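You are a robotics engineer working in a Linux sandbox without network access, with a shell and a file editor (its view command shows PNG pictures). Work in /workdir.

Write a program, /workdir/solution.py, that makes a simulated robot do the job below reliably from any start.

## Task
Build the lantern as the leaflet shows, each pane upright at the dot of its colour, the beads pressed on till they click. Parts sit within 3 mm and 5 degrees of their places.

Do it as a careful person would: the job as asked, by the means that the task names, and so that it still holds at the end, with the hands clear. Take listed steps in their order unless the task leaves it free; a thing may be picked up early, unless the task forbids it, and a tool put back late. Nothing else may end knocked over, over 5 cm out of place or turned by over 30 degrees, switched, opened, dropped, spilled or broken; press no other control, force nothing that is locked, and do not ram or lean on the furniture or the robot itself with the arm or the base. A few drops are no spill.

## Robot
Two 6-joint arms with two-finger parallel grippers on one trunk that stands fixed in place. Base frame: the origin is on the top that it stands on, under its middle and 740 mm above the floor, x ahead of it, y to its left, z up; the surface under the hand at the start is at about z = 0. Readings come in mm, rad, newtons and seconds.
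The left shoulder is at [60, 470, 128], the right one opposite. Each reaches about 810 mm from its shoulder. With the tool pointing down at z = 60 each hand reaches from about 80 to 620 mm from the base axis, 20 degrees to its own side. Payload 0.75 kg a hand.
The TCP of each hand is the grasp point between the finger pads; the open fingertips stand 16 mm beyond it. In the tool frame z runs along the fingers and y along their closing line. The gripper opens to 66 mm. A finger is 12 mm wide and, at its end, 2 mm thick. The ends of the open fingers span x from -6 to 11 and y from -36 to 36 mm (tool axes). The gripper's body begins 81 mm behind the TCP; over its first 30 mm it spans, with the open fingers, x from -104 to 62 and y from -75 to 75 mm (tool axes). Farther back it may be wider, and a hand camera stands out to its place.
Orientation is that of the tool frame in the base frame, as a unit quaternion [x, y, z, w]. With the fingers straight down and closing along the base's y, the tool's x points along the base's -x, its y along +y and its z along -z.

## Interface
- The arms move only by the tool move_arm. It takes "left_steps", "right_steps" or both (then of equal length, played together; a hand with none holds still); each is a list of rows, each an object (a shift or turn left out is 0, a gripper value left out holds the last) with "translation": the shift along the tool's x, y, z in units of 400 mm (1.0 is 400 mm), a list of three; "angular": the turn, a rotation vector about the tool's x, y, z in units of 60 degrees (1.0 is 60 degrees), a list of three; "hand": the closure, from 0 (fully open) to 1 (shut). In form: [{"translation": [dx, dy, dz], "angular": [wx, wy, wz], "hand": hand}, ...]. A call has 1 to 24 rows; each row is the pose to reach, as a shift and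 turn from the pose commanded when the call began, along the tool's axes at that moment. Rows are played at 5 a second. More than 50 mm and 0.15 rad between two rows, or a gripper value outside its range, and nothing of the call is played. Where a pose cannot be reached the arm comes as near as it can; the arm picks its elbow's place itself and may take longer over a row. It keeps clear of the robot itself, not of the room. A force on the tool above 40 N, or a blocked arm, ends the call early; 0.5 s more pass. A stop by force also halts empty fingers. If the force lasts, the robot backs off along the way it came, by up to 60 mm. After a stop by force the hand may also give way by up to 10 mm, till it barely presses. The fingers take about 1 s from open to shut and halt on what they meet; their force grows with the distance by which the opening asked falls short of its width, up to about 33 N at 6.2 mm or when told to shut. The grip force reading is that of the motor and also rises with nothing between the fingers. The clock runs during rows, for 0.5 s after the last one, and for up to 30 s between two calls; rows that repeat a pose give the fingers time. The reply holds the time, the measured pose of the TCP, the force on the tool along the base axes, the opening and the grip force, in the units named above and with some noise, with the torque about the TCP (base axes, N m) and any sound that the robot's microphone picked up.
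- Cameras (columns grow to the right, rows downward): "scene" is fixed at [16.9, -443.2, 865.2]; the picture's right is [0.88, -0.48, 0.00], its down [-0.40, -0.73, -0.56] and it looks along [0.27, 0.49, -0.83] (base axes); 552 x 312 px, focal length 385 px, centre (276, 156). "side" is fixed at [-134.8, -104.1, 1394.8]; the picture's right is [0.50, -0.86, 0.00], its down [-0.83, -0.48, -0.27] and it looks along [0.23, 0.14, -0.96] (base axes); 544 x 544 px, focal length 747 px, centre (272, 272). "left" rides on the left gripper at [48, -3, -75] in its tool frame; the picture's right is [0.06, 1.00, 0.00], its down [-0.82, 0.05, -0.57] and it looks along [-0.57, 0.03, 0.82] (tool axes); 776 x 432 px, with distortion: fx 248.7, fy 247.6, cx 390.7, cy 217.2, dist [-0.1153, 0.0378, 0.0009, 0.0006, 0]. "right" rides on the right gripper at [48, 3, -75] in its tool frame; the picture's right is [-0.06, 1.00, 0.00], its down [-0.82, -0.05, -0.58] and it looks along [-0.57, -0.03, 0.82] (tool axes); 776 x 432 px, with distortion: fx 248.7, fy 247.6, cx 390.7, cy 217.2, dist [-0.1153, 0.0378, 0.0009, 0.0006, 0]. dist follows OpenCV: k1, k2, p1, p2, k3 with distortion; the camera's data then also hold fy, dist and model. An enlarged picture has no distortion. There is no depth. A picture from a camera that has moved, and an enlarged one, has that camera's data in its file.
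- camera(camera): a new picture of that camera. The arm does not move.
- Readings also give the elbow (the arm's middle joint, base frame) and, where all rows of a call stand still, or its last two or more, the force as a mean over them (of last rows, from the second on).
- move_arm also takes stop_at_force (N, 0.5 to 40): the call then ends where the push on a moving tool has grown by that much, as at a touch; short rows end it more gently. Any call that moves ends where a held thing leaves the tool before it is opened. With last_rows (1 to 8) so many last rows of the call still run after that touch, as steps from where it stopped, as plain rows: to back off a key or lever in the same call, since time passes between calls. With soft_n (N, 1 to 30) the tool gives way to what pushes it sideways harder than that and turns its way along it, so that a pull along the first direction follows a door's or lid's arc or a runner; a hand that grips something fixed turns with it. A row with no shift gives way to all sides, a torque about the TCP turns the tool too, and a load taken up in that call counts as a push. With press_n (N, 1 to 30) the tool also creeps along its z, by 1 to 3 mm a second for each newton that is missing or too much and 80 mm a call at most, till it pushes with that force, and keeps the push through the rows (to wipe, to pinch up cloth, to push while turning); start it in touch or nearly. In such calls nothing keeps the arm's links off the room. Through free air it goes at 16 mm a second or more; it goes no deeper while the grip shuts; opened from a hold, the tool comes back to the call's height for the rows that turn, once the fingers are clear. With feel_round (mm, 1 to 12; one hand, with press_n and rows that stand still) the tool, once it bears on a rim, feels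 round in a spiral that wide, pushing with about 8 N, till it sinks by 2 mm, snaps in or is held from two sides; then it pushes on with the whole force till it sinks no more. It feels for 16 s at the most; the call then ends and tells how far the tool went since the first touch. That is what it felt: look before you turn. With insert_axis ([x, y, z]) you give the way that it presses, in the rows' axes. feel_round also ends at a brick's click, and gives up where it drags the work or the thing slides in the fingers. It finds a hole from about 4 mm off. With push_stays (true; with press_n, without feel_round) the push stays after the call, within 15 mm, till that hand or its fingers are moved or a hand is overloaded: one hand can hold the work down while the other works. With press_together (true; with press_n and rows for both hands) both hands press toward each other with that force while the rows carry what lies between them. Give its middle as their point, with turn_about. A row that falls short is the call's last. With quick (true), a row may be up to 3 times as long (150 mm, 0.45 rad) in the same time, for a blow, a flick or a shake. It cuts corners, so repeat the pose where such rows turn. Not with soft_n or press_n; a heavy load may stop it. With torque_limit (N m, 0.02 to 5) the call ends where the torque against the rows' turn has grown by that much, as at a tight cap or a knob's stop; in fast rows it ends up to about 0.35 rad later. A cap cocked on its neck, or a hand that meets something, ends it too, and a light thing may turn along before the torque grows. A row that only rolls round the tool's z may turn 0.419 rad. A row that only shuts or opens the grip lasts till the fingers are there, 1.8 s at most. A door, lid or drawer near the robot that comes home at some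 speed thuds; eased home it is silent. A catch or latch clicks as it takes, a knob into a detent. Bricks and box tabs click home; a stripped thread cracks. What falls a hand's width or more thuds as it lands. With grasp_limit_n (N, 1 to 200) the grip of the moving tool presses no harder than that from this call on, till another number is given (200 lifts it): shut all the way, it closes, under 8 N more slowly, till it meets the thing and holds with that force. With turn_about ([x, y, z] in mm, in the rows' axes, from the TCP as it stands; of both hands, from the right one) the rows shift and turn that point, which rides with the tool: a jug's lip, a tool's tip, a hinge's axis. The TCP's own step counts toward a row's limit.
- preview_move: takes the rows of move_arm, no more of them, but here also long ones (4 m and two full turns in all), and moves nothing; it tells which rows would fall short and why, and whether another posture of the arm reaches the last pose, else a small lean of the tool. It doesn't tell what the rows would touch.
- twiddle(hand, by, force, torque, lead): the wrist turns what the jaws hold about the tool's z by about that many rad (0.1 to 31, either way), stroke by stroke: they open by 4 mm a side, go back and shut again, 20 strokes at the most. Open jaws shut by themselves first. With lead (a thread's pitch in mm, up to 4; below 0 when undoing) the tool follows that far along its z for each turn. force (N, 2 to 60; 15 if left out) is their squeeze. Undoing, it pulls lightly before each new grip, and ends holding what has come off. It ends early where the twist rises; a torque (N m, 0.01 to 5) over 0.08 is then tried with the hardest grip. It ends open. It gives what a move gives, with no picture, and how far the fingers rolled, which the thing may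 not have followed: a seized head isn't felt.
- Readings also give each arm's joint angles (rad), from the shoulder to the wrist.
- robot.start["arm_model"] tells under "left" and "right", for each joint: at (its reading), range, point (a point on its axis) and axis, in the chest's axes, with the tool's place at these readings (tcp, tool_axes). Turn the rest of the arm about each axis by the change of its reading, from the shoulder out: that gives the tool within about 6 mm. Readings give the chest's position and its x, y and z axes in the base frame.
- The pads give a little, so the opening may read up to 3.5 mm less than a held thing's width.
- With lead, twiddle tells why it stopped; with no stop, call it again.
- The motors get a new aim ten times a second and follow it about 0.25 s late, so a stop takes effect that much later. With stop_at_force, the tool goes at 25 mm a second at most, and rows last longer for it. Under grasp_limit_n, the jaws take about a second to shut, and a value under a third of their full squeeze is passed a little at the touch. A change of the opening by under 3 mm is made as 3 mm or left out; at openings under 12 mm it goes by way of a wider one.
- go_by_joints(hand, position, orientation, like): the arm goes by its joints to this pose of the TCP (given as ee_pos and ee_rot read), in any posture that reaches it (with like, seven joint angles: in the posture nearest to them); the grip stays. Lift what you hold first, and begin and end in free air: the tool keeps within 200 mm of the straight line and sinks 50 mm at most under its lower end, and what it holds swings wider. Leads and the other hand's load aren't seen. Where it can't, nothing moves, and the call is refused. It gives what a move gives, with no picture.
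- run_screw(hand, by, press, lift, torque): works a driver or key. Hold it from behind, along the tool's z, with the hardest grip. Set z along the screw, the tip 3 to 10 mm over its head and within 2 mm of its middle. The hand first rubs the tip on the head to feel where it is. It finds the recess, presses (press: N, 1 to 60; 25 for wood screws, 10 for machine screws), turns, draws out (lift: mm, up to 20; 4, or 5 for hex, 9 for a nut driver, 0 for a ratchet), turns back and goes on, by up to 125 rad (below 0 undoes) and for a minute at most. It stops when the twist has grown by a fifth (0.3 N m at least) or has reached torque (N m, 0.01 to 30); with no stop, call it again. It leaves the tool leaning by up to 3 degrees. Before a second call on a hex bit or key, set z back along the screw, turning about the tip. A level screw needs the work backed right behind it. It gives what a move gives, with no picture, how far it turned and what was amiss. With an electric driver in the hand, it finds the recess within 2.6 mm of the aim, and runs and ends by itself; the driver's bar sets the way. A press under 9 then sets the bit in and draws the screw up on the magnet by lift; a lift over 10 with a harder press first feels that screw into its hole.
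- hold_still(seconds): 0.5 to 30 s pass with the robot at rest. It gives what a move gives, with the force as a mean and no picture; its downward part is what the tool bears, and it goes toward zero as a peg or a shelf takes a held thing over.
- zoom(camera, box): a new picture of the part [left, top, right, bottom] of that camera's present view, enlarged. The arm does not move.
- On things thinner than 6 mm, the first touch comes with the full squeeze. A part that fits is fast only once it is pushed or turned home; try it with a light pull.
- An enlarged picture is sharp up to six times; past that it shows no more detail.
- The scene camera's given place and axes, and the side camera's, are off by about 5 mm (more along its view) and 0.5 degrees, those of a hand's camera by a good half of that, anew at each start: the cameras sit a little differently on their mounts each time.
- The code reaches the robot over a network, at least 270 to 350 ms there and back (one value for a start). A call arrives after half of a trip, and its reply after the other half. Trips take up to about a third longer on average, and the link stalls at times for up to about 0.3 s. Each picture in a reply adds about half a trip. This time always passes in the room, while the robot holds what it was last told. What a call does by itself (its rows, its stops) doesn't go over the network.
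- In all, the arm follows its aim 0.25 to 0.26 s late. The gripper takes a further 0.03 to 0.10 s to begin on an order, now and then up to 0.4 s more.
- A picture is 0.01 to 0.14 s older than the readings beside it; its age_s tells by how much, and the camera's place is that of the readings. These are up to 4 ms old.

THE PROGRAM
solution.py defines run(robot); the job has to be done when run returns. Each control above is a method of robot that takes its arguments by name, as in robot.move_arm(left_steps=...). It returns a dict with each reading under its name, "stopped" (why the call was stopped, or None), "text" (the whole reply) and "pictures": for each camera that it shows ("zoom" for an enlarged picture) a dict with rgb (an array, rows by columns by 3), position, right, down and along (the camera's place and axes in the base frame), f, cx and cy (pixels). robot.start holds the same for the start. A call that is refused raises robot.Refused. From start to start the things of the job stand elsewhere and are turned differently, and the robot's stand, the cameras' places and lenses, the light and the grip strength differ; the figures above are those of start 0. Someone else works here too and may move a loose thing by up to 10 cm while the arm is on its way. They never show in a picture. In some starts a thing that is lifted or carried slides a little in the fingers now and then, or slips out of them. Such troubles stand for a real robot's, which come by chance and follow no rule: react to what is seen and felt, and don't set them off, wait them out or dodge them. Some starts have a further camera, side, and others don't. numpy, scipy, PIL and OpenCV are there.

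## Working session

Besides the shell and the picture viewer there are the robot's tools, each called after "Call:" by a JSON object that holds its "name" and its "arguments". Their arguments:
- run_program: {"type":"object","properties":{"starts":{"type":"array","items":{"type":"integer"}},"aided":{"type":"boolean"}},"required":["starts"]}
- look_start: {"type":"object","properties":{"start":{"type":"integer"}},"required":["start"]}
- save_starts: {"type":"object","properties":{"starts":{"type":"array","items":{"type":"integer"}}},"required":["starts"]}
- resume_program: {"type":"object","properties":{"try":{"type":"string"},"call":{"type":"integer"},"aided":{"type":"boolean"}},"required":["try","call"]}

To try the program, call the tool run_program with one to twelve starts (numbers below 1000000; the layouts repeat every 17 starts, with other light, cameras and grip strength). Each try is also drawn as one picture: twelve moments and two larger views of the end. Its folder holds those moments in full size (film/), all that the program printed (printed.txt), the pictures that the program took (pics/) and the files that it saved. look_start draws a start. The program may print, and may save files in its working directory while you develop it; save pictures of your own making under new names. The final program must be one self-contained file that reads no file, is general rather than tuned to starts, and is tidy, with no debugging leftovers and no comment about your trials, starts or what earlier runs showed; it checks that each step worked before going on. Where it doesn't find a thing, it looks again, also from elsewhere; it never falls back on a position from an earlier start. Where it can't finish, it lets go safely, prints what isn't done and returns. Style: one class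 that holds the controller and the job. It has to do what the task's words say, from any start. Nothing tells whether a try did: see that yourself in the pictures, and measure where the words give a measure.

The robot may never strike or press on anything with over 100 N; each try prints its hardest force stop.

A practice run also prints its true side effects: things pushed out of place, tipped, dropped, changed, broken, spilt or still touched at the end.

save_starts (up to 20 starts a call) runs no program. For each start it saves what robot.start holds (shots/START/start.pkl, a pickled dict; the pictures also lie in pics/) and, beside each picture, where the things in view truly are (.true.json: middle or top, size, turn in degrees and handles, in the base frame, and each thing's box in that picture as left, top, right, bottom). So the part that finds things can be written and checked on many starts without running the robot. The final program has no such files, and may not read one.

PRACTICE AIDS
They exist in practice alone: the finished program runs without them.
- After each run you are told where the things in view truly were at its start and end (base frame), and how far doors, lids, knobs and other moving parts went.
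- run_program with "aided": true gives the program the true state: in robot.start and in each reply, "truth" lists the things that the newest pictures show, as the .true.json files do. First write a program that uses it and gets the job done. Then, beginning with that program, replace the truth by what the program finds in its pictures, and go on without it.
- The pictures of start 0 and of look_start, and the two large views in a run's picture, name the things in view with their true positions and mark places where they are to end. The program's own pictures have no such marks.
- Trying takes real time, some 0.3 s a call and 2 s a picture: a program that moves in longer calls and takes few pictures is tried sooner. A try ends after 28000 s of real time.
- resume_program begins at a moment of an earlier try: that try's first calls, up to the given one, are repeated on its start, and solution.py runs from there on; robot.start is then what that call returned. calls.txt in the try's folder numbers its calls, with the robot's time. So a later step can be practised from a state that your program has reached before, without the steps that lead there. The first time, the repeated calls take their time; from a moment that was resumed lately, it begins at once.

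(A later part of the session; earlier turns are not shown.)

```bash
cd /workdir; ls; ls dev runs; cat dev/lib0.py
```

```text
dev
m1.png
m2.png
m3.png
mont.py
pics
runs
shots
solution.py
start0
truth_all.txt
dev:
__pycache__
cal1.py
cal2.py
cal3.py
cal4.py
lib0.py
meas1.py
meas2.py
vis0.py

runs:
002_start0
003_start0
004_start0
005_start0
005_start15
005_start3
005_start8
006_start0
006_start15
006_start8
007_start0
007_start15
008_start0
import numpy as np, pickle, time, cv2
from scipy.spatial.transform import Rotation as Rot
def rv(v): return Rot.from_rotvec(v).as_matrix()
def logr(R): return Rot.from_matrix(R).as_rotvec()
def pose(R=None,p=(0,0,0)):
    T=np.eye(4)
    if R is not None: T[:3,:3]=R
    T[:3,3]=p; return T
def inv(T): return pose(T[:3,:3].T,-T[:3,:3].T@T[:3,3])
def rz(a): return rv([0,0,a])
def ry(a): return rv([0,a,0])
def rx(a): return rv([a,0,0])
def unit(v): v=np.asarray(v,float); return v/np.linalg.norm(v)
DOWN=np.diag([-1.,1,-1])
J=[0,1,3,4,5,6]
class Kin:
    def __init__(s,start,hand):
        m=start['arm_model'][hand]
        C=pose(np.array(start['chest axes']).T,start['chest position'])
        s.at=np.array(m['at'])[J]; s.rng=np.array(m['range'])[J]
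        s.pt=(np.array(m['point'])[J])@C[:3,:3].T+C[:3,3]
        ax=np.array(m['axis'])[J]@C[:3,:3].T; s.ax=ax/np.linalg.norm(ax,axis=1)[:,None]
        R=Rot.from_matrix(np.array(m['tool_axes']).T).as_matrix()
        s.T0=C@pose(R,m['tcp'])
    def fk(s,q,jac=False):
        T=np.eye(4); A=[];P=[]
        for i in range(6):
            A.append(T[:3,:3]@s.ax[i]); P.append(T[:3,:3]@s.pt[i]+T[:3,3])
            R=rv(s.ax[i]*(q[i]-s.at[i])); T=T@pose(R,s.pt[i]-R@s.pt[i])
        T=T@s.T0
        if not jac: return T
        A=np.array(A);P=np.array(P)
        return T,np.vstack([np.cross(A,T[:3,3]-P).T,A.T])
    def ik(s,T,q):
        q=np.array(q,float)
        for _ in range(60):
            F,Jm=s.fk(q,True)
            e=np.r_[T[:3,3]-F[:3,3],200*logr(T[:3,:3]@F[:3,:3].T)]
            if np.abs(e).max()<1e-4: break
            Jm=Jm*np.array([1,1,1,200,200,200])[:,None]
            d=np.linalg.solve(Jm.T@Jm+1e-1*np.eye(6),Jm.T@e); d*=min(1,0.3/np.abs(d).max()); q+=d
        return q,np.abs(e).max()
def campose(p): return pose(Rot.from_matrix(np.array([p['right'],p['down'],p['along']]).T).as_matrix(),p['position'])
def meas(r,h): return pose(Rot.from_quat(r[h+'_ee_rot']).as_matrix(),r[h+'_ee_pos'])
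def project(p,X,T=None):
    T=campose(p) if T is None else T
    x=(np.atleast_2d(X)-T[:3,3])@T[:3,:3]; a=x[:,0]/x[:,2]; b=x[:,1]/x[:,2]
    if p.get('dist') is not None:
        k1,k2,p1,p2,k3=p['dist']; r2=a*a+b*b; g=1+k1*r2+k2*r2*r2
        a,b=a*g+2*p1*a*b+p2*(r2+2*a*a),b*g+p1*(r2+2*b*b)+2*p2*a*b
    return np.c_[p['f']*a+p['cx'],p.get('fy',p['f'])*b+p['cy']]
class Dev:
    def __init__(s,robot):
        s.robot=robot; s.r=robot.start; s.log=[]
        s.kin={h:Kin(robot.start,h) for h in('left','right')}
        s.cmd={h:meas(s.r,h) for h in s.kin}
        s.info={c:{k:v for k,v in p.items() if k!='rgb'} for c,p in s.r['pictures'].items()}
        s.he={h:inv(meas(s.r,h))@campose(s.info[h]) for h in s.kin}
        s.n=0
    def q(s,h): return np.array(s.r[h+'_joint angles'])[J]
    def T(s,h): return meas(s.r,h)
    def rec(s,kind,**k):
        s.log.append(dict(kind=kind,r={a:b for a,b in s.r.items() if a not in('pictures','text','arm_model')},cmd={h:c.copy() for h,c in s.cmd.items()},**k))
    def rows(s,h,Ts,hand=None,**k):
        for i in range(0,len(Ts),24):
            rows=[]
            for T in Ts[i:i+24]:
                D=inv(s.cmd[h])@T
                row=dict(translation=list(map(float,D[:3,3]/400)),angular=list(map(float,logr(D[:3,:3])/(np.pi/3))))
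                if hand is not None: row['hand']=hand
                rows.append(row)
            s.r=s.robot.move_arm(**{h+'_steps':rows},**k); s.cmd[h]=T.copy()
            s.rec('move',h=h)
            if s.r['stopped']: print('STOPPED',s.r['stopped']); break
        return s.r
    def line(s,h,T,step=40,hold=0,**k):
        A=s.cmd[h]; w=logr(T[:3,:3]@A[:3,:3].T); d=T[:3,3]-A[:3,3]
        n=int(max(1,np.ceil(np.linalg.norm(d)/step),np.ceil(np.linalg.norm(w)/0.13)))
        return s.rows(h,[pose(rv(w*t)@A[:3,:3],A[:3,3]+d*t) for t in np.arange(1,n+1)/n]+[T]*hold,**k)
    def jump(s,h,T):
        s.r=s.robot.go_by_joints(hand=h,position=list(map(float,T[:3,3])),orientation=list(map(float,Rot.from_matrix(T[:3,:3]).as_quat())))
        s.cmd[h]=T.copy(); s.rec('jump',h=h); return s.r
    def pic(s,c,tag='',box=None):
        r=s.robot.camera(camera=c) if box is None else s.robot.zoom(camera=c,box=[float(b) for b in box])
        p=r['pictures'][c if box is None else 'zoom']
        p=dict(p); rgb=p.pop('rgb'); s.n+=1
        name=f'p{s.n:03d}_{c}_{tag}.png'; cv2.imwrite(name,rgb[...,::-1])
        s.rec('pic',cam=c,name=name,p=p,truth=r.get('truth'),tag=tag)
        return dict(p,rgb=rgb)
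    def zoom_at(s,c,X,size,tag=''):
        T=s.T(c)@s.he[c] if c in s.kin else campose(s.info[c])
        u=project(s.info[c],X,T)[0]; d=(inv(T)@np.r_[X,1])[2]
        H,W=s.robot.start['pictures'][c]['rgb'].shape[:2]
        hh=min(H/2,max(H/12,s.info[c]['f']*size/d/2)); hw=hh*W/H
        u=np.clip(u,[hw,hh],[W-hw,H-hh])
        return s.pic(c,tag,[u[0]-hw,u[1]-hh,u[0]+hw,u[1]+hh])
    def save(s): pickle.dump(s.log,open('log.pkl','wb'))
def tool(p,az,tilt=0,roll=0):
    return pose(rz(np.radians(az))@ry(-np.radians(tilt))@DOWN@rz(np.radians(roll)),p)
```

```bash
cd /workdir; cat dev/vis0.py; cat dev/cal1.py; cat dev/cal2.py
```

```text
from lib0 import *
from scipy.spatial import ConvexHull
from scipy.ndimage import gaussian_filter1d
def ring(r,z,n=32,c=(0,0)):
    a=np.arange(n)*2*np.pi/n; return np.c_[c[0]+r*np.cos(a),c[1]+r*np.sin(a),np.full(n,z,float)]
def rect(hx,hy,z,c=(0,0),r=0,n=4):
    if r==0: xy=np.array([[hx,hy],[-hx,hy],[-hx,-hy],[hx,-hy]],float)
    else:
        xy=np.vstack([np.c_[sx*(hx-r)+r*np.cos(a),sy*(hy-r)+r*np.sin(a)] for k,(sx,sy) in enumerate([(1,1),(-1,1),(-1,-1),(1,-1)]) for a in [np.linspace(k,k+1,n)*np.pi/2]])
    return np.c_[xy+c,np.full(len(xy),z,float)]
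class Shape:
    def __init__(s): s.E=[]; s.S=[]
    def loft(s,rings,sharp_rings=(),sharp_sides=False,hole=False,solid=True,skip=(),T=None,tag=0):
        Rr=np.array(rings,float)
        if T is not None: Rr=Rr@T[:3,:3].T+T[:3,3]
        up=np.array([0,0,1.]) if T is None else T[:3,2]
        nx=np.roll(Rr,-1,1)
        N=np.cross(nx[1:]-Rr[:-1],Rr[1:]-nx[:-1]); N/=np.linalg.norm(N,axis=2,keepdims=True)
        if hole: N=-N
        n=Rr.shape[1]; caps=np.concatenate([np.tile(-up,(1,n,1)),N,np.tile(up,(1,n,1))])
        for i in range(len(Rr)):
            if i in skip: continue
            s.E.append(np.c_[Rr[i],nx[i],caps[i],caps[i+1],np.full(n,i in sharp_rings),np.full(n,tag)])
        for i in range(len(Rr)-1):
            s.E.append(np.c_[Rr[i],Rr[i+1],N[i],np.roll(N[i],1,0),np.full(n,sharp_sides),np.full(n,tag)])
        if solid and not hole: s.solid(Rr[:,::max(1,n//12)].reshape(-1,3))
    def paint(s,R,n=(0,0,1),tag=0):
        k=len(R); s.E.append(np.c_[R,np.roll(R,-1,0),np.tile(n,(k,2)),np.ones(k),np.full(k,tag)])
    def solid(s,P):
        s.S.append((np.unique(ConvexHull(P).equations.round(6),axis=0),P))
    def box(s,lo,hi,R=np.eye(3)):
        s.solid(np.array([[x,y,z] for x in(lo[0],hi[0]) for y in(lo[1],hi[1]) for z in(lo[2],hi[2])],float)@R.T)
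    def done(s):
        s.E=np.vstack(s.E) if s.E else np.zeros((0,14)); return s
    def hides(s,P,C):
        out=np.zeros(len(P),bool); D=C-P; L=np.linalg.norm(D,axis=1); D=D/L[:,None]
        for pl,_ in s.S:
            a=P@pl[:,:3].T+pl[:,3]+0.05; b=D@pl[:,:3].T; b=np.where(np.abs(b)<1e-9,1e-9,b); t=-a/b
            t0=np.where(b<0,t,0).max(1); t1=np.where(b>0,t,1e9).min(1)
            out|=np.maximum(t0,0)<np.minimum(t1,L)
        return out
CORN=[(1,1),(-1,1),(-1,-1),(1,-1)]
BASE=dict(h=14.,bev=2.,pitch=42.,rw=4.,rs=112.,dot=48.,dr=6.,ri=20.,ro=24.,rh=4.,tr=3.,tt=2.,tz=122.,half=62.,top=124.)
def base_shape(h,bev,pitch,rw,rs,dot,dr,ri,ro,rh,tr,tt,tz,half,top):
    s=Shape()
    a=np.linspace(0,np.pi/2,4)
    s.loft([rect(half,half,0.01,r=bev+0.2)]+[rect(half-bev*(1-np.cos(t)),half-bev*(1-np.cos(t)),h-bev+bev*np.sin(t),r=bev*np.cos(t)+0.2) for t in a],skip=(0,),tag=0)
    for x,y in CORN:
        c=(x*pitch,y*pitch)
        s.loft([rect(rw,rw,h,c),rect(rw,rw,rs,c),rect(2.7,2.7,rs+4,c)],(0,1),True,skip=(2,),tag=1)
        s.loft([ring(tr,tz-1.5,16,c),ring(tr,tz,16,c),ring(tt,top,16,c)],(2,),skip=(0,),tag=2)
    for k in range(4): s.paint(ring(dr,h+0.1,24,(dot*np.cos(k*np.pi/2),dot*np.sin(k*np.pi/2))),tag=3)
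    s.loft([ring(ro,h,48),ring(ro,h+rh,48)],skip=(0,),solid=False,tag=4)
    s.loft([ring(ri,h,48),ring(ri,h+rh,48)],hole=True,skip=(0,),tag=4)
    return s.done()
POST=dict(w=12.,L=90.,g=2.,gd=7.,b=4.3)
def post_shape(w,L,g,gd,b):
    s=Shape()
    q=np.array([[w,-w],[w,-g],[gd,-g],[gd,g],[w,g]]); xy=np.vstack([q@rz(k*np.pi/2)[:2,:2].T for k in range(4)])
    s.loft([np.c_[xy,np.zeros(20)],np.c_[xy,np.full(20,L)]],(0,1),True,solid=False)
    s.loft([rect(b,b,0),rect(b,b,L)],(0,1),True,hole=True)
    for k in range(4):
        R=rz(k*np.pi/2); s.box((b,g,0),(w,w,L),R); s.box((b,-w,0),(w,-g,L),R); s.box((b,-b,0),(gd,b,L),R)
    return s.done()
ROOF=dict(w=59.,t=5.,pitch=42.,b=4.5,k=15.,kh=30.,top=42.,kt=2.)
def roof_shape(w,t,pitch,b,k,kh,top,kt):
    s=Shape(); s.loft([rect(w,w,0),rect(w,w,t)],(0,1),True)
    for x,y in CORN: s.loft([rect(b,b,0,(x*pitch,y*pitch)),rect(b,b,t,(x*pitch,y*pitch))],(1,),True,hole=True,skip=(0,))
    s.loft([rect(k,k,t),rect(k,k,kh),rect(kt,kt,top)],(1,2),True,skip=(0,))
    return s.done()
PANE=dict(w=34.5,H=89.,t=1.5,r=3.)
def pane_shape(w,H,t,r):
    s=Shape(); s.loft([rect(w,H/2,-t,r=r),rect(w,H/2,t,r=r)],(0,1),T=pose(rx(np.pi/2),(0,0,H/2))); return s.done()
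BEAD=dict(r=9.,H=18.,rt=7.,ct=3.,rb=7.,cb=3.)
def bead_shape(r,H,rt,ct,rb,cb):
    s=Shape(); s.loft([ring(rb,0),ring(r,cb),ring(r,H-ct),ring(rt,H)],(3,)); return s.done()
LIGHT=dict(r=19.,H=18.,c=1.,fr=4.5,fz=24.,top=36.)
def light_shape(r,H,c,fr,fz,top):
    s=Shape(); s.loft([ring(r,0,48),ring(r,H-c,48),ring(r-c,H,48)],()); s.loft([ring(2.5,H,16),ring(fr,fz,16),ring(0.8,top,16)],skip=(0,)); return s.done()
def tf(T,P): return P@T[:3,:3].T+T[:3,3]
def samples(p,Tc,shape,To,others,gap=5):
    C=tf(inv(To),Tc[:3,3]); E=shape.E
    v=C-E[:,:3]; f1=(v*E[:,6:9]).sum(1)>0; f2=(v*E[:,9:12]).sum(1)>0
    idx=np.nonzero(np.where(E[:,12]>0,f1|f2,f1^f2))[0]
    a=project(p,tf(To,E[idx,:3]),Tc); b=project(p,tf(To,E[idx,3:6]),Tc)
    ln=np.minimum(np.linalg.norm(a-b,axis=1),1500)/gap; cum=np.r_[0,np.cumsum(ln)]
    t=np.arange(0.5,cum[-1]); k=np.searchsorted(cum,t)-1; fr=(t-cum[k])/ln[k]; e=idx[k]
    X=E[e,:3]*(1-fr[:,None])+E[e,3:6]*fr[:,None]
    W=tf(To,X); u=project(p,W,Tc); h,w=p['rgb'].shape[:2]
    ok=(u[:,0]>4)&(u[:,0]<w-4)&(u[:,1]>4)&(u[:,1]<h-4)&(tf(inv(Tc),W)[:,2]>10)
    e,fr,W,u=e[ok],fr[ok],W[ok],u[ok]
    ok=np.ones(len(e),bool)
    for sh,T in [(shape,To)]+list(others):
        Ti=inv(T); ok&=~sh.hides(tf(Ti,W),tf(Ti,Tc[:3,3]))
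    e,fr,W,u=e[ok],fr[ok],W[ok],u[ok]
    tg=(E[e,3:6]-E[e,:3])@To[:3,:3].T; tg/=np.linalg.norm(tg,axis=1)[:,None]
    d=project(p,W+0.1*tg,Tc)-u; d/=np.linalg.norm(d,axis=1)[:,None]+1e-12
    return e,fr,u,np.c_[-d[:,1],d[:,0]]
def search(img,u,n,R,K=3):
    s=np.arange(-R-3,R+3.01,0.5); t=np.c_[n[:,1],-n[:,0]]; prof=0
    for o in(-1.5,0,1.5):
        g=(u+o*t-0.5)[:,None,:]+s[None,:,None]*n[:,None,:]
        prof=prof+cv2.remap(img,g[...,0].astype(np.float32),g[...,1].astype(np.float32),cv2.INTER_LINEAR,borderMode=cv2.BORDER_REPLICATE)/3
    g=np.linalg.norm(gaussian_filter1d(prof,1.4,axis=1,order=1),axis=2)*2
    m=g[:,1:-1]*((g[:,1:-1]>g[:,:-2])&(g[:,1:-1]>=g[:,2:])&(np.abs(s[1:-1])<=R))
    k=np.argsort(-m,axis=1)[:,:K]; st=np.take_along_axis(m,k,1)
    a,b,c=[np.take_along_axis(g,k+i,1) for i in range(3)]
    off=s[k+1]+0.5*np.clip(0.5*(a-c)/np.minimum(a-2*b+c,-1e-9),-.5,.5)
    return off,st
def pert(T,x,c=None):
    c=T[:3,3] if c is None else c
    R=rv(x[3:]); return pose(R,c-R@c+x[:3])@T
def shift_search(p,Tc,shape,To,others,R=50):
    e,fr,u,n=samples(p,Tc,shape,To,others,6)
    im=cv2.GaussianBlur(p['rgb'].astype(np.float32),(0,0),2.5)
    gx=cv2.Sobel(im,-1,1,0)/8; gy=cv2.Sobel(im,-1,0,1)/8
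    best=(-1,)
    h,w=im.shape[:2]
    for dx in range(-R,R+1,3):
        for dy in range(-R,R+1,3):
            x=np.clip(u[:,0]+dx,0,w-1).astype(int); y=np.clip(u[:,1]+dy,0,h-1).astype(int)
            sc=np.minimum(np.linalg.norm(gx[y,x]*n[:,:1]+gy[y,x]*n[:,1:],axis=1),8).mean()
            if sc>best[0]: best=(sc,dx,dy)
    return Tc@pose(rv([best[2]/p['f'],-best[1]/p['f'],0]))
def fit_dims(views,make,dims,free,Rs=(12,8,5,3,2,2,2)):
    """views: list of [pic, Tc, To]; the object's pose in each is free."""
    dims=dict(dims)
    for it,R in enumerate(Rs):
        fr_=free if it>=2 else []
        sh=make(**dims); var=[make(**dict(dims,**{k:dims[k]+0.01})) for k in fr_]
        rows=[]
        for i,(p,Tc,To) in enumerate(views):
            e,fr,u,n=samples(p,Tc,sh,To,[],3); off,st=search(p['rgb'].astype(np.float32),u,n,R)
            pt=lambda s:s.E[e,:3]*(1-fr[:,None])+s.E[e,3:6]*fr[:,None]
            Jm=np.zeros((len(e),6*len(views)+len(fr_)))
            for j in range(6):
                x=np.zeros(6); x[j]=1e-3 if j<3 else 1e-5
                Jm[:,6*i+j]=((project(p,tf(pert(To,x),pt(sh)),Tc)-u)*n).sum(1)/x[j]
            for j,v in enumerate(var): Jm[:,6*len(views)+j]=((project(p,tf(To,pt(v)),Tc)-u)*n).sum(1)/0.01
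            rows.append((Jm,off,st))
        Jm,off,st=[np.vstack(x) for x in zip(*rows)]
        x=np.zeros(Jm.shape[1]); pri=np.r_[np.tile([1/10,1/10,1/10,1/.03,1/.03,1/.03],len(views)),np.ones(len(fr_))]**2
        for sc in np.geomspace(R,max(0.5,R/4),8):
            r=off-(Jm@x)[:,None]; w=np.minimum(st/6,1)*(st>1)*np.exp(-0.5*(r/sc)**2)
            k=w.argmax(1); w=w[np.arange(len(k)),k]; y=off[np.arange(len(k)),k]
            H=Jm.T@(Jm*w[:,None])+np.diag(pri); x=np.linalg.solve(H,Jm.T@(w*y))
        for i,v in enumerate(views): v[2]=pert(v[2],x[6*i:6*i+6])
        for j,k in enumerate(fr_): dims[k]+=x[6*len(views)+j]
    sd=np.sqrt(np.diag(np.linalg.inv(H)))[6*len(views):]
    print('rms',np.sqrt((w*(y-Jm@x)**2).sum()/w.sum()).round(3),'w',w.mean().round(2),{k:(round(float(dims[k]),2),round(float(s),2)) for k,s in zip(free,sd)})
    return dims
def overlay(p,Tc,sh,To,others=(),s=2,im=None):
    e,fr,u,n=samples(p,Tc,sh,To,others,3)
    if im is None: im=cv2.resize(p['rgb'][...,::-1],None,fx=s,fy=s,interpolation=cv2.INTER_CUBIC)
    for x,y in u*s: im[int(y),int(x)]=(255,255,255) if im[int(y),int(x)].sum()<400 else (255,0,0)
    return im
def loadlog(P):
    log=pickle.load(open(P+'log.pkl','rb')); pics={}
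    for e in log:
        if e['kind']=='pic': pics[int(e['name'][1:4])]=dict(e['p'],rgb=cv2.imread(P+e['name'])[...,::-1].copy(),e=e)
    return log,pics
import sys; sys.path.insert(0,'/workdir/dev'); sys.path.insert(0,'/workdir')
from vis0 import *
import io, contextlib, itertools
from scipy.optimize import least_squares
BASE.update(h=20,dot=52.5,rs=112,ri=19.5,ro=23.5,rh=4.6,bev=3,tz=123)
SH=base_shape(**BASE)
def blobs(rgb):
    hsv=cv2.cvtColor(rgb,cv2.COLOR_RGB2HSV).astype(int); H,S,V=hsv.transpose(2,0,1)
    out={}
    for c,m in dict(r=((H<4)|(H>170))&(S>150)&(V>70),y=(H>=18)&(H<30)&(S>180)&(V>80),g=(H>45)&(H<75)&(S>100)&(V>50),b=(H>98)&(H<125)&(S>100)&(V>50)).items():
        n,l,st,ce=cv2.connectedComponentsWithStats(m.astype(np.uint8))
        out[c]=[ce[i]+.5 for i in range(1,n) if 60<st[i,4]<1500 and st[i,4]>0.55*st[i,2]*st[i,3]]
    return out
for run in sys.argv[1:]:
    log,pics=loadlog(f'runs/{run}/'); res=[]
    for k,p in pics.items():
        B=[t for t in p['e']['truth'] if t['name']=='lantern base']
        if not B: continue
        B=B[0]; T=pose(rz(np.radians(B['yaw'])),B['centre'][:2]+[0]); Tc=campose(p)
        bl=blobs(p['rgb']); best=None
        for rot in range(4):
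            pts=[];obs=[]
            for i,c in enumerate('ybgr'):
                X=tf(T,np.array([52.5*np.cos((i+rot)*np.pi/2),52.5*np.sin((i+rot)*np.pi/2),20]))
                if bl[c]:
                    u=project(p,X)[0]; dd=[np.linalg.norm(b-u) for b in bl[c]]
                    if min(dd)<110: pts.append(X); obs.append(bl[c][np.argmin(dd)])
            if len(pts)<3: continue
            c=tf(Tc,np.array([0,-3,89.]))
            r=least_squares(lambda x:np.r_[(project(p,np.array(pts),pert(Tc,x,c))-obs).ravel(),x[:3]/10,x[3:]/0.07],np.zeros(6),x_scale=[1,1,1,.01,.01,.01])
            if best is None or r.cost<best[0]: best=(r.cost,pert(Tc,r.x,c),rot)
        if best is None or best[0]>20: print(k,'fail'); continue
        V=[[p,best[1],T]]
        f=io.StringIO()
        with contextlib.redirect_stdout(f): fit_dims(V,lambda:SH,{},[],(10,6,4,3,2))
        w=float(f.getvalue().split()[3]); rms=float(f.getvalue().split()[1])
        Tt=T@inv(V[0][2])@best[1]
        res.append(dict(k=k,h=p['e']['cam'],tag=p['e']['tag'],Tc=Tc,Tt=Tt,w=w,rms=rms,e={a:b for a,b in p['e'].items() if a!='truth'},B=B,rot=best[2]))
    print(run,[(r['k'],r['w'],r['rot']) for r in res])
    pickle.dump((log[0],res),open(f'runs/{run}/cal.pkl','wb'))
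import sys; sys.path.insert(0,'/workdir/dev'); sys.path.insert(0,'/workdir')
from vis0 import *
from scipy.optimize import least_squares
np.set_printoptions(precision=2,suppress=True,linewidth=200)
def grav(k,q):
    T,Jm=k.fk(q,True)
    A=Jm[3:].T
    out=np.zeros(6)
    Tl=np.eye(4); pts=[]
    for i in range(6):
        pts.append(Tl[:3,:3]@k.pt[i]+Tl[:3,3]); R=rv(k.ax[i]*(q[i]-k.at[i])); Tl=Tl@pose(R,k.pt[i]-R@k.pt[i])
    masses=[(0.8,(pts[1]+2*pts[2])/3,1),(0.5,(pts[2]+pts[4])/2,2),(0.3,pts[4],3),(0.7,tf(T,np.array([-10,0,-105.])),5)]
    for m,c,last in masses:
        for i in range(last+1): out[i]+=A[i]@np.cross(c-pts[i],[0,0,-9.81*m])/1000
    return out
for run in sys.argv[1:]:
    st,res=pickle.load(open(f'runs/{run}/cal.pkl','rb'))
    for h in('left','right'):
        k=Kin(st['start'],h); he=st['he'][h]
        D=[r for r in res if r['h']==h]
        for r in D:
            r['T']=r['Tc']@inv(he); r['q']=k.ik(r['T'],np.array(r['e']['r'][h+'_joint angles'])[J])[0]; r['g']=grav(k,r['q'])
        F=[r for r in D if r['tag']=='fine']; D=[r for r in D if r['tag']=='cal']+F[:1]
        def resid(x,mode,D=D):
            out=[]
            for r in D:
                dq=x[:6]+(x[12:18]*r['g'] if mode>0 else 0)+(x[18:24]*np.tanh(r['g']/0.05) if mode>1 else 0)
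                P=pose(rv(x[27:30]),x[24:27])@k.fk(r['q']+dq)@pose(rv(x[9:12]),x[6:9])
                Q=r['Tt']@inv(he); out.append(np.r_[P[:3,3]-Q[:3,3],np.degrees(logr(P[:3,:3]@Q[:3,:3].T))])
            return np.array(out)
        pri=np.r_[[.05]*6,[5]*3,[.05]*3,[.03]*6,[.02]*6,[10]*3,[.02]*3]
        print(run,h,'raw',np.sqrt((resid(np.zeros(30),0)**2).mean(0)))
        for mode in(0,1,2):
            x=least_squares(lambda x:np.r_[(resid(x,mode)*[2,2,2,6,6,6]).ravel(),x/pri],np.zeros(30),x_scale=pri).x
            print('  ',mode,np.sqrt((resid(x,mode)**2).mean(0)),'off',np.degrees(x[:6]),'he',x[6:9],np.degrees(x[9:12]),'W',x[24:27],np.degrees(x[27:30]))
            if mode: print('        flex',np.degrees(x[12:18]),'lash',np.degrees(x[18:24]))
        if len(F)>1 and run=='005_start8':
            e=resid(x,2,F)
            for r,ee in zip(F,e): print('      cmd',r['e']['cmd'][h][:3,3]-F[0]['e']['cmd'][h][:3,3],'read',r['T'][:3,3]-F[0]['T'][:3,3],'err',ee-e[0])
```

View /workdir/start0/pics/000_side.png

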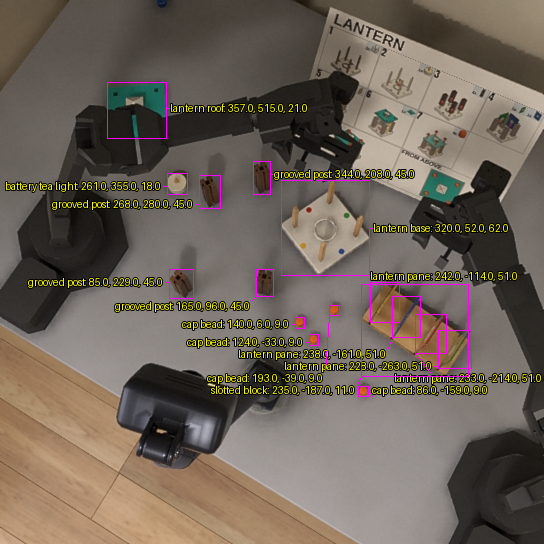

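View /workdir/start0/pics/000_scene.png

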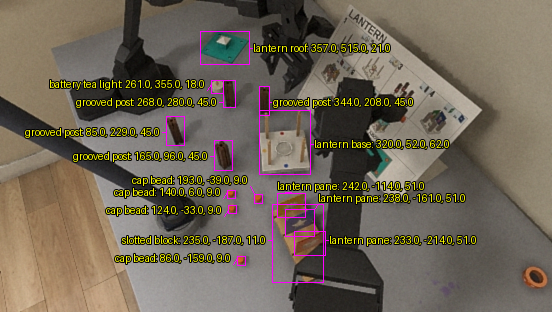

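```bash
cd /workdir; head -40 truth_all.txt; ls runs/004_start0 | head -100; cat shots/0/pics/000_side.true.json | head -c 1500
```

```text
--- 0
   battery tea light [261.0, 355.0, 18.0] [38.0, 38.0, 36.0] 102.0 0 {}
   cap bead [86.0, -159.0, 9.0] [18.0, 18.0, 18.0] -105.0 0 {}
   cap bead [124.0, -33.0, 9.0] [18.0, 18.0, 18.0] -102.0 0 {}
   cap bead [140.0, 6.0, 9.0] [18.0, 18.0, 18.0] -158.0 0 {}
   cap bead [193.0, -39.0, 9.0] [18.0, 18.0, 18.0] -4.0 0 {}
   grooved post [85.0, 229.0, 45.0] [24.0, 24.0, 90.0] 174.0 0 {}
   grooved post [165.0, 96.0, 45.0] [24.0, 24.0, 90.0] -75.0 0 {}
   grooved post [268.0, 280.0, 45.0] [24.0, 24.0, 90.0] 59.0 0 {}
   grooved post [344.0, 208.0, 45.0] [24.0, 24.0, 90.0] -125.0 0 {}
   lantern base [320.0, 52.0, 62.0] [124.0, 124.0, 124.0] 156.0 0 {}
   lantern pane [228.0, -263.0, 51.0] [69.0, 3.0, 89.0] -5.0 2 {}
   lantern pane [233.0, -214.0, 51.0] [69.0, 3.0, 89.0] -5.0 2 {}
   lantern pane [238.0, -161.0, 51.0] [69.0, 3.0, 89.0] -5.0 2 {}
   lantern pane [242.0, -114.0, 51.0] [69.0, 3.0, 89.0] -5.0 2 {}
   lantern roof [357.0, 515.0, 21.0] [118.0, 118.0, 42.0] 36.0 0 {}
   slotted block [235.0, -187.0, 11.0] [184.0, 80.0, 22.0] -95.0 0 {}
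--- 1
   battery tea light [104.0, 27.0, 18.0] [38.0, 38.0, 36.0] 174.0 0 {}
   cap bead [54.0, -143.0, 9.0] [18.0, 18.0, 18.0] 136.0 0 {}
   cap bead [129.0, -117.0, 9.0] [18.0, 18.0, 18.0] -74.0 0 {}
   cap bead [161.0, -252.0, 9.0] [18.0, 18.0, 18.0] 68.0 0 {}
   cap bead [266.0, -127.0, 9.0] [18.0, 18.0, 18.0] 50.0 0 {}
   grooved post [99.0, 82.0, 45.0] [24.0, 24.0, 90.0] 111.0 0 {}
   grooved post [157.0, -27.0, 45.0] [24.0, 24.0, 90.0] 104.0 0 {}
   grooved post [225.0, 111.0, 45.0] [24.0, 24.0, 90.0] -28.0 0 {}
   grooved post [331.0, 222.0, 45.0] [24.0, 24.0, 90.0] 179.0 0 {}
   lantern base [370.0, -48.0, 62.0] [124.0, 124.0, 124.0] 165.0 0 {}
   lantern pane [328.0, -333.0, 51.0] [69.0, 3.0, 89.0] -23.0 2 {}
   lantern pane [347.0, -287.0, 51.0] [69.0, 3.0, 89.0] -23.0 2 {}
   lantern pane [368.0, -238.0, 51.0] [69.0, 3.0, 89.0] -23.0 2 {}
   lantern pane [386.0, -194.0, 51.0] [69.0, 3.0, 89.0] -23.0 2 {}
   lantern roof [535.0, 275.0, 21.0] [118.0, 118.0, 42.0] 175.0 0 {}
   slotted block [358.0, -262.0, 11.0] [184.0, 80.0, 22.0] -113.0 0 {}
--- 2
   battery tea light [455.0, 366.0, 18.0] [38.0, 38.0, 36.0] 64.0 0 {}
   cap bead [86.0, 43.0, 9.0] [18.0, 18.0, 18.0] -101.0 0 {}
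   cap bead [232.0, -54.0, 9.0] [18.0, 18.0, 18.0] -145.0 0 {}
   cap bead [284.0, 32.0, 9.0] [18.0, 18.0, 18.0] 15.0 0 {}
   cap bead [288.0, -113.0, 9.0] [18.0, 18.0, 18.0] 63.0 0 {}
calls.txt
film
film.png
log.pkl
p001_left_base.png
p002_left_base.png
p003_left_base.png
p004_left_tip.png
p005_left_posttop.png
p006_left_post.png
p007_left_light.png
p008_left_light.png
p009_left_roof.png
p010_left_roof.png
p011_right_bead.png
p012_right_bead.png
p013_right_pane.png
p014_right_pane.png
p015_right_block.png
p016_right_grip.png
p017_scene_grip.png
p018_side_grip.png
p019_right_grip.png
p020_scene_grip.png
p021_right_grip.png
pics
printed.txt
solution.py
{"time_s": 0.0, "things": [{"name": "lantern base", "centre": [320.0, 52.0, 62.0], "size": [124.0, 124.0, 124.0], "yaw": 156.0, "tilt": 0, "foot_top_z": [0.0, 124.0], "box": [281, 180, 369, 275]}, {"name": "battery tea light", "centre": [261.0, 355.0, 18.0], "size": [38.0, 38.0, 36.0], "yaw": 102.0, "tilt": 0, "foot_top_z": [0.0, 36.0], "box": [167, 173, 187, 194]}, {"name": "grooved post", "centre": [165.0, 96.0, 45.0], "size": [24.0, 24.0, 90.0], "yaw": -75.0, "tilt": 0, "foot_top_z": [0.0, 90.0], "box": [256, 269, 273, 296]}, {"name": "grooved post", "centre": [85.0, 229.0, 45.0], "size": [24.0, 24.0, 90.0], "yaw": 174.0, "tilt": 0, "foot_top_z": [0.0, 90.0], "box": [169, 269, 193, 298]}, {"name": "grooved post", "centre": [268.0, 280.0, 45.0], "size": [24.0, 24.0, 90.0], "yaw": 59.0, "tilt": 0, "foot_top_z": [0.0, 90.0], "box": [199, 175, 220, 208]}, {"name": "grooved post", "centre": [344.0, 208.0, 45.0], "size": [24.0, 24.0, 90.0], "yaw": -125.0, "tilt": 0, "foot_top_z": [0.0, 90.0], "box": [253, 161, 270, 194]}, {"name": "lantern pane", "centre": [238.0, -161.0, 51.0], "size": [69.0, 3.0, 89.0], "yaw": -5.0, "tilt":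 2, "foot_top_z": [6.0, 95.0], "box": [392, 296, 420, 337]}, {"name": "lantern pane", "centre": [228.0, -263.0, 51.0], "size": [69.0, 3.0, 89.0], "yaw": -5.0, "tilt": 2, "foot_top_z": [6.0, 95.0], "box": [438, 330, 471, 368]}, {"name": "lantern pane", "centre": [242.0, -114.0, 51.0], "size": [69.0, 3.0, 89.0], "yaw": -5.0, "tilt": 2, "foot_top_z": [6.0, 95.0
```

```bash
cd /workdir; cat mont.py; python3 - <<'E'
import pickle,numpy as np
s=pickle.load(open('shots/0/start.pkl','rb'))
for k,v in s.items():
    if k not in('pictures','text'): print(k,v)
for c,p in s['pictures'].items(): print(c,{k:(v if k!='rgb' else v.shape) for k,v in p.items()})
E
```

```text
import sys, cv2, numpy as np
def mont(files,out,cols=2,w=776,rot=False):
    ims=[]
    for f in files:
        im=cv2.imread(f) if isinstance(f,str) else f
        if rot: im=im[::-1,::-1].copy()
        im=cv2.resize(im,(w,int(im.shape[0]*w/im.shape[1])),interpolation=cv2.INTER_AREA if w<im.shape[1] else cv2.INTER_CUBIC)
        if isinstance(f,str): cv2.putText(im,f.split('/')[-1][:-4],(4,16),0,0.5,(0,255,255),1)
        ims.append(im)
    rows=[]
    for i in range(0,len(ims),cols):
        r=ims[i:i+cols]; h=max(x.shape[0] for x in r)
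        r=[np.pad(x,((0,h-x.shape[0]),(0,0),(0,0))) for x in r]
        r=np.hstack(r); rows.append(np.pad(r,((0,0),(0,cols*w-r.shape[1]),(0,0))))
    cv2.imwrite(out,np.vstack(rows))
if __name__=='__main__':
    mont(sys.argv[4:],sys.argv[1],int(sys.argv[2]),int(sys.argv[3]))
stopped None
time 0.0
left_ee_pos [337.8, 100.3, 217.9]
left_ee_rot [0.002, 1.0, 0.009, -0.007]
left_wrist_force [-0.3, -0.3, 0.9]
left_torque [0.0, 0.06, -0.01]
left_finger_gap 65.9
left_gripper_force 0.0
left_joint angles [0.925, 0.389, 0.0, 1.066, 0.0, 1.71, 0.92]
left_elbow [162.0, 335.0, 382.9]
right_ee_pos [312.3, -163.5, 246.0]
right_ee_rot [-0.002, 1.0, -0.009, -0.007]
right_wrist_force [0.8, -0.9, -0.7]
right_torque [0.0, 0.01, 0.0]
right_finger_gap 65.9
right_gripper_force 0.0
right_joint angles [0.881, 0.147, 0.0, 1.325, 0.0, 1.691, 0.876]
right_elbow [125.0, -391.2, 415.9]
chest position [-0.0, -0.0, 128.2]
chest axes [[1.0, -0.0002, 0.0], [0.0002, 1.0, 0.0], [0.0, 0.0, 1.0]]
arm_model {'left': {'at': [0.92572, 0.38956, 0.0, 1.0657, 0.0007, 1.71042, 0.91961], 'range': [[-3.05433, 3.05433], [-1.81514, 1.22173], [0.0, 0.0], [0.03491, 3.10669], [-3.05433, 3.05433], [-1.8326, 2.19911], [-3.05433, 3.05433]], 'point': [[60.0, 470.0, -48.0], [60.0, 470.0, 0.0], [60.0, 470.0, 0.0], [161.6, 334.9, 254.9], [281.1, 176.2, 278.0], [340.8, 96.8, 289.5], [339.3, 98.8, 184.8]], 'axis': [[0.0, 0.0, -1.0], [0.799, 0.6013, 0.0], [0.0, 0.0, 0.0], [0.799, 0.6013, 0.0], [-0.5973, 0.7937, -0.1152], [0.7991, 0.6013, -0.0006], [0.0151, -0.019, 0.9997]], 'slides': [False, False, False, False, False, False, False], 'tcp': [337.9, 100.6, 89.8], 'tool_axes': [[-0.9999, 0.0052, 0.0144], [0.0054, 0.9998, 0.0189], [-0.0143, 0.019, -0.9997]]}, 'right': {'at': [0.88209, 0.14731, 0.0, 1.3247, 0.0, 1.6914, 0.87668], 'range':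 [[-3.05433, 3.05433], [-1.81514, 1.22173], [0.0, 0.0], [0.03491, 3.10669], [-3.05433, 3.05433], [-1.8326, 2.19911], [-3.05433, 3.05433]], 'point': [[60.0, -470.0, -48.0], [60.0, -470.0, 0.0], [60.0, -470.0, 0.0], [125.4, -390.5, 288.0], [251.9, -236.9, 307.8], [315.2, -160.0, 317.6], [313.7, -161.8, 212.9]], 'axis': [[0.0, 0.0, 1.0], [-0.772, 0.6356, 0.0], [0.0, 0.0, 0.0], [-0.772, 0.6356, 0.0], [0.6325, 0.7683, 0.0986], [-0.772, 0.6356, 0.0001], [-0.0139, -0.0168, -0.9998]], 'slides': [False, False, False, False, False, False, False], 'tcp': [312.5, -163.4, 117.9], 'tool_axes': [[-0.9999, -0.0045, 0.0132], [-0.0047, 0.9998, -0.0168], [-0.0131, -0.0168, -0.9998]]}}
scene {'position': array([  16.9, -443.2,  865.2]), 'right': array([ 0.8757, -0.4828,  0.    ]), 'down': array([-0.4001, -0.7256, -0.5598]), 'along': array([ 0.2703,  0.4902, -0.8286]), 'f': 385.3, 'cx': 276.0, 'cy': 156.0, 'age_s': 0.079, 'rgb': (312, 552, 3)}
right {'position': array([ 265.6, -158.4,  322.1]), 'right': array([ 0.0551,  0.9983, -0.0187]), 'down': array([ 0.8237, -0.0348,  0.566 ]), 'along': array([ 0.5643, -0.0466, -0.8242]), 'f': 248.7, 'cx': 390.7, 'cy': 217.2, 'fy': 247.6, 'dist': array([-0.1153,  0.0378,  0.0009,  0.0006,  0.    ]), 'model': 'radial', 'age_s': 0.026, 'rgb': (432, 776, 3)}
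left {'position': array([291.8,  97.3, 293.4]), 'right': array([-0.0546,  0.9983,  0.0183]), 'down': array([0.8241, 0.0346, 0.5655]), 'along': array([ 0.5639,  0.046 , -0.8245]), 'f': 248.7, 'cx': 390.7, 'cy': 217.2, 'fy': 247.6, 'dist': array([-0.1153,  0.0378,  0.0009,  0.0006,  0.    ]), 'model': 'radial', 'age_s': 0.029, 'rgb': (432, 776, 3)}
side {'position': array([-134.8, -104.1, 1394.8]), 'right': array([ 0.5027, -0.8644,  0.    ]), 'down': array([-0.8322, -0.484 , -0.2707]), 'along': array([ 0.234 ,  0.1361, -0.9627]), 'f': 747.3, 'cx': 272.0, 'cy': 272.0, 'age_s': 0.064, 'rgb': (544, 544, 3)}
```

```bash
cd /workdir; python3 mont.py m1.png 3 600 runs/004_start0/p00{1,4,5,6,7,9}*.png runs/004_start0/p01{1,3,4,6,9}*.png runs/004_start0/p021*.png; python3 - <<'E'
import json,numpy as np,glob,re
txt=open('/workdir/truth_all.txt').read().split('--- ')[1:]
L=np.array([60,470]);R=np.array([60,-470])
for t in txt:
    ls=t.strip().split('\n'); s=ls[0]
    d={}
    for l in ls[1:]:
        m=re.match(r'\s*(.*?) \[(.*?)\] \[(.*?)\] (\S+)',l)
        c=np.array(eval(m[2]))[:2]; d.setdefault(m[1],[]).append((c,float(m[4])))
    f=lambda c:f'{np.linalg.norm(c-L):.0f}/{np.linalg.norm(c-R):.0f}'
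    print(s,'base',d['lantern base'][0][0],f(d['lantern base'][0][0]),'| light',[f(c) for c,_ in d.get('battery tea light',[])],'posts',[f(c) for c,_ in d.get('grooved post',[])],'roof',[f(c) for c,_ in d.get('lantern roof',[])],'block',[f(c) for c,_ in d.get('slotted block',[])],'beads',[f(c) for c,_ in d.get('cap bead',[])])
E
```

```text
0 base [320.  52.] 492/583 | light ['232/849'] posts ['242/699', '388/576', '282/778', '386/735'] roof ['300/1029'] block ['680/333'] beads ['630/312', '507/442', '471/483', '526/451']
1 base [370. -48.] 604/524 | light ['445/499'] posts ['390/553', '506/453', '395/604', '367/743'] roof ['513/884'] block ['790/363'] beads ['613/327', '591/360', '729/240', '632/400']
2 base [346. 185.] 404/715 | light ['408/925'] posts ['478/530', '430/592', '435/1049', '447/995'] roof ['273/906'] block ['667/474'] beads ['428/514', '552/450', '492/550', '626/424']
3 base [187.  47.] 442/532 | light ['640/600'] posts ['310/701', '431/630', '471/643', '567/582'] roof ['262/892'] block ['767/333'] beads ['589/371', '551/408', '584/415', '586/471']
4 base [ 95. 269.] 204/740 | light ['413/644'] posts ['526/445', '478/506', '595/419', '569/510'] roof ['347/814'] block ['746/397'] beads ['676/265', '760/271', '688/331', '608/476']
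5 base [155.  49.] 432/528 | light ['440/755'] posts ['341/694', '421/636', '476/592', '536/653'] roof ['346/976'] block ['693/527'] beads ['603/343', '551/403', '613/347', '606/460']
6 base [358. 186.] 412/721 | light ['376/899'] posts ['276/666', '402/547', '553/603', '393/844'] roof ['335/1106'] block ['704/431'] beads ['371/590', '444/523', '421/578', '528/526']
7 base [430. -70.] 655/545 | light ['508/588'] posts ['383/579', '671/377', '412/683', '462/697'] roof ['194/807'] block ['878/334'] beads ['641/302', '777/169', '753/254', '708/308']
8 base [251.  19.] 490/525 | light ['404/696'] posts ['214/803', '543/594', '488/720', '558/648'] roof ['291/848'] block ['731/451'] beads ['499/449', '598/355', '614/356', '592/448']
9 base [297. -87.] 605/450 | light ['384/556'] posts ['588/354', '416/610', '321/766', '385/934'] roof ['195/778'] block ['839/311'] beads ['655/285', '552/388', '745/203', '698/325']
10 base [225.  78.] 425/572 | light ['622/319'] posts ['378/581', '640/319', '494/449', '554/408'] roof ['744/213'] block ['237/706'] beads ['402/540', '264/785', '332/721', '458/699']
11 base [274. 156.] 380/662 | light ['314/839'] posts ['255/774', '509/629', '489/738', '564/721'] roof ['329/1032'] block ['675/528'] beads ['427/515', '464/551', '547/485', '590/481']
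12 base [357. 113.] 464/654 | light ['218/739'] posts ['339/601', '585/368', '438/575', '580/581'] roof ['325/913'] block ['739/346'] beads ['502/440', '686/289', '526/517', '557/535']
13 base [467. -24.] 640/604 | light ['291/901'] posts ['301/698', '498/570', '344/1091', '459/965'] roof ['430/790'] block ['693/415'] beads ['487/461', '536/414', '513/475', '436/651']
14 base [319.  63.] 482/593 | light ['358/597'] posts ['331/609', '411/534', '263/749', '595/449'] roof ['302/819'] block ['776/312'] beads ['651/289', '530/415', '501/456', '587/396']
15 base [275.  50.] 472/563 | light ['347/711'] posts ['338/608', '208/825', '323/938', '441/769'] roof ['210/940'] block ['750/491'] beads ['486/456', '555/392', '554/445', '624/500']
16 base [ 90. 223.] 249/694 | light ['546/691'] posts ['479/479', '625/464', '343/839', '621/633'] roof ['197/932'] block ['774/344'] beads ['460/534', '606/392', '556/443', '567/509']
```

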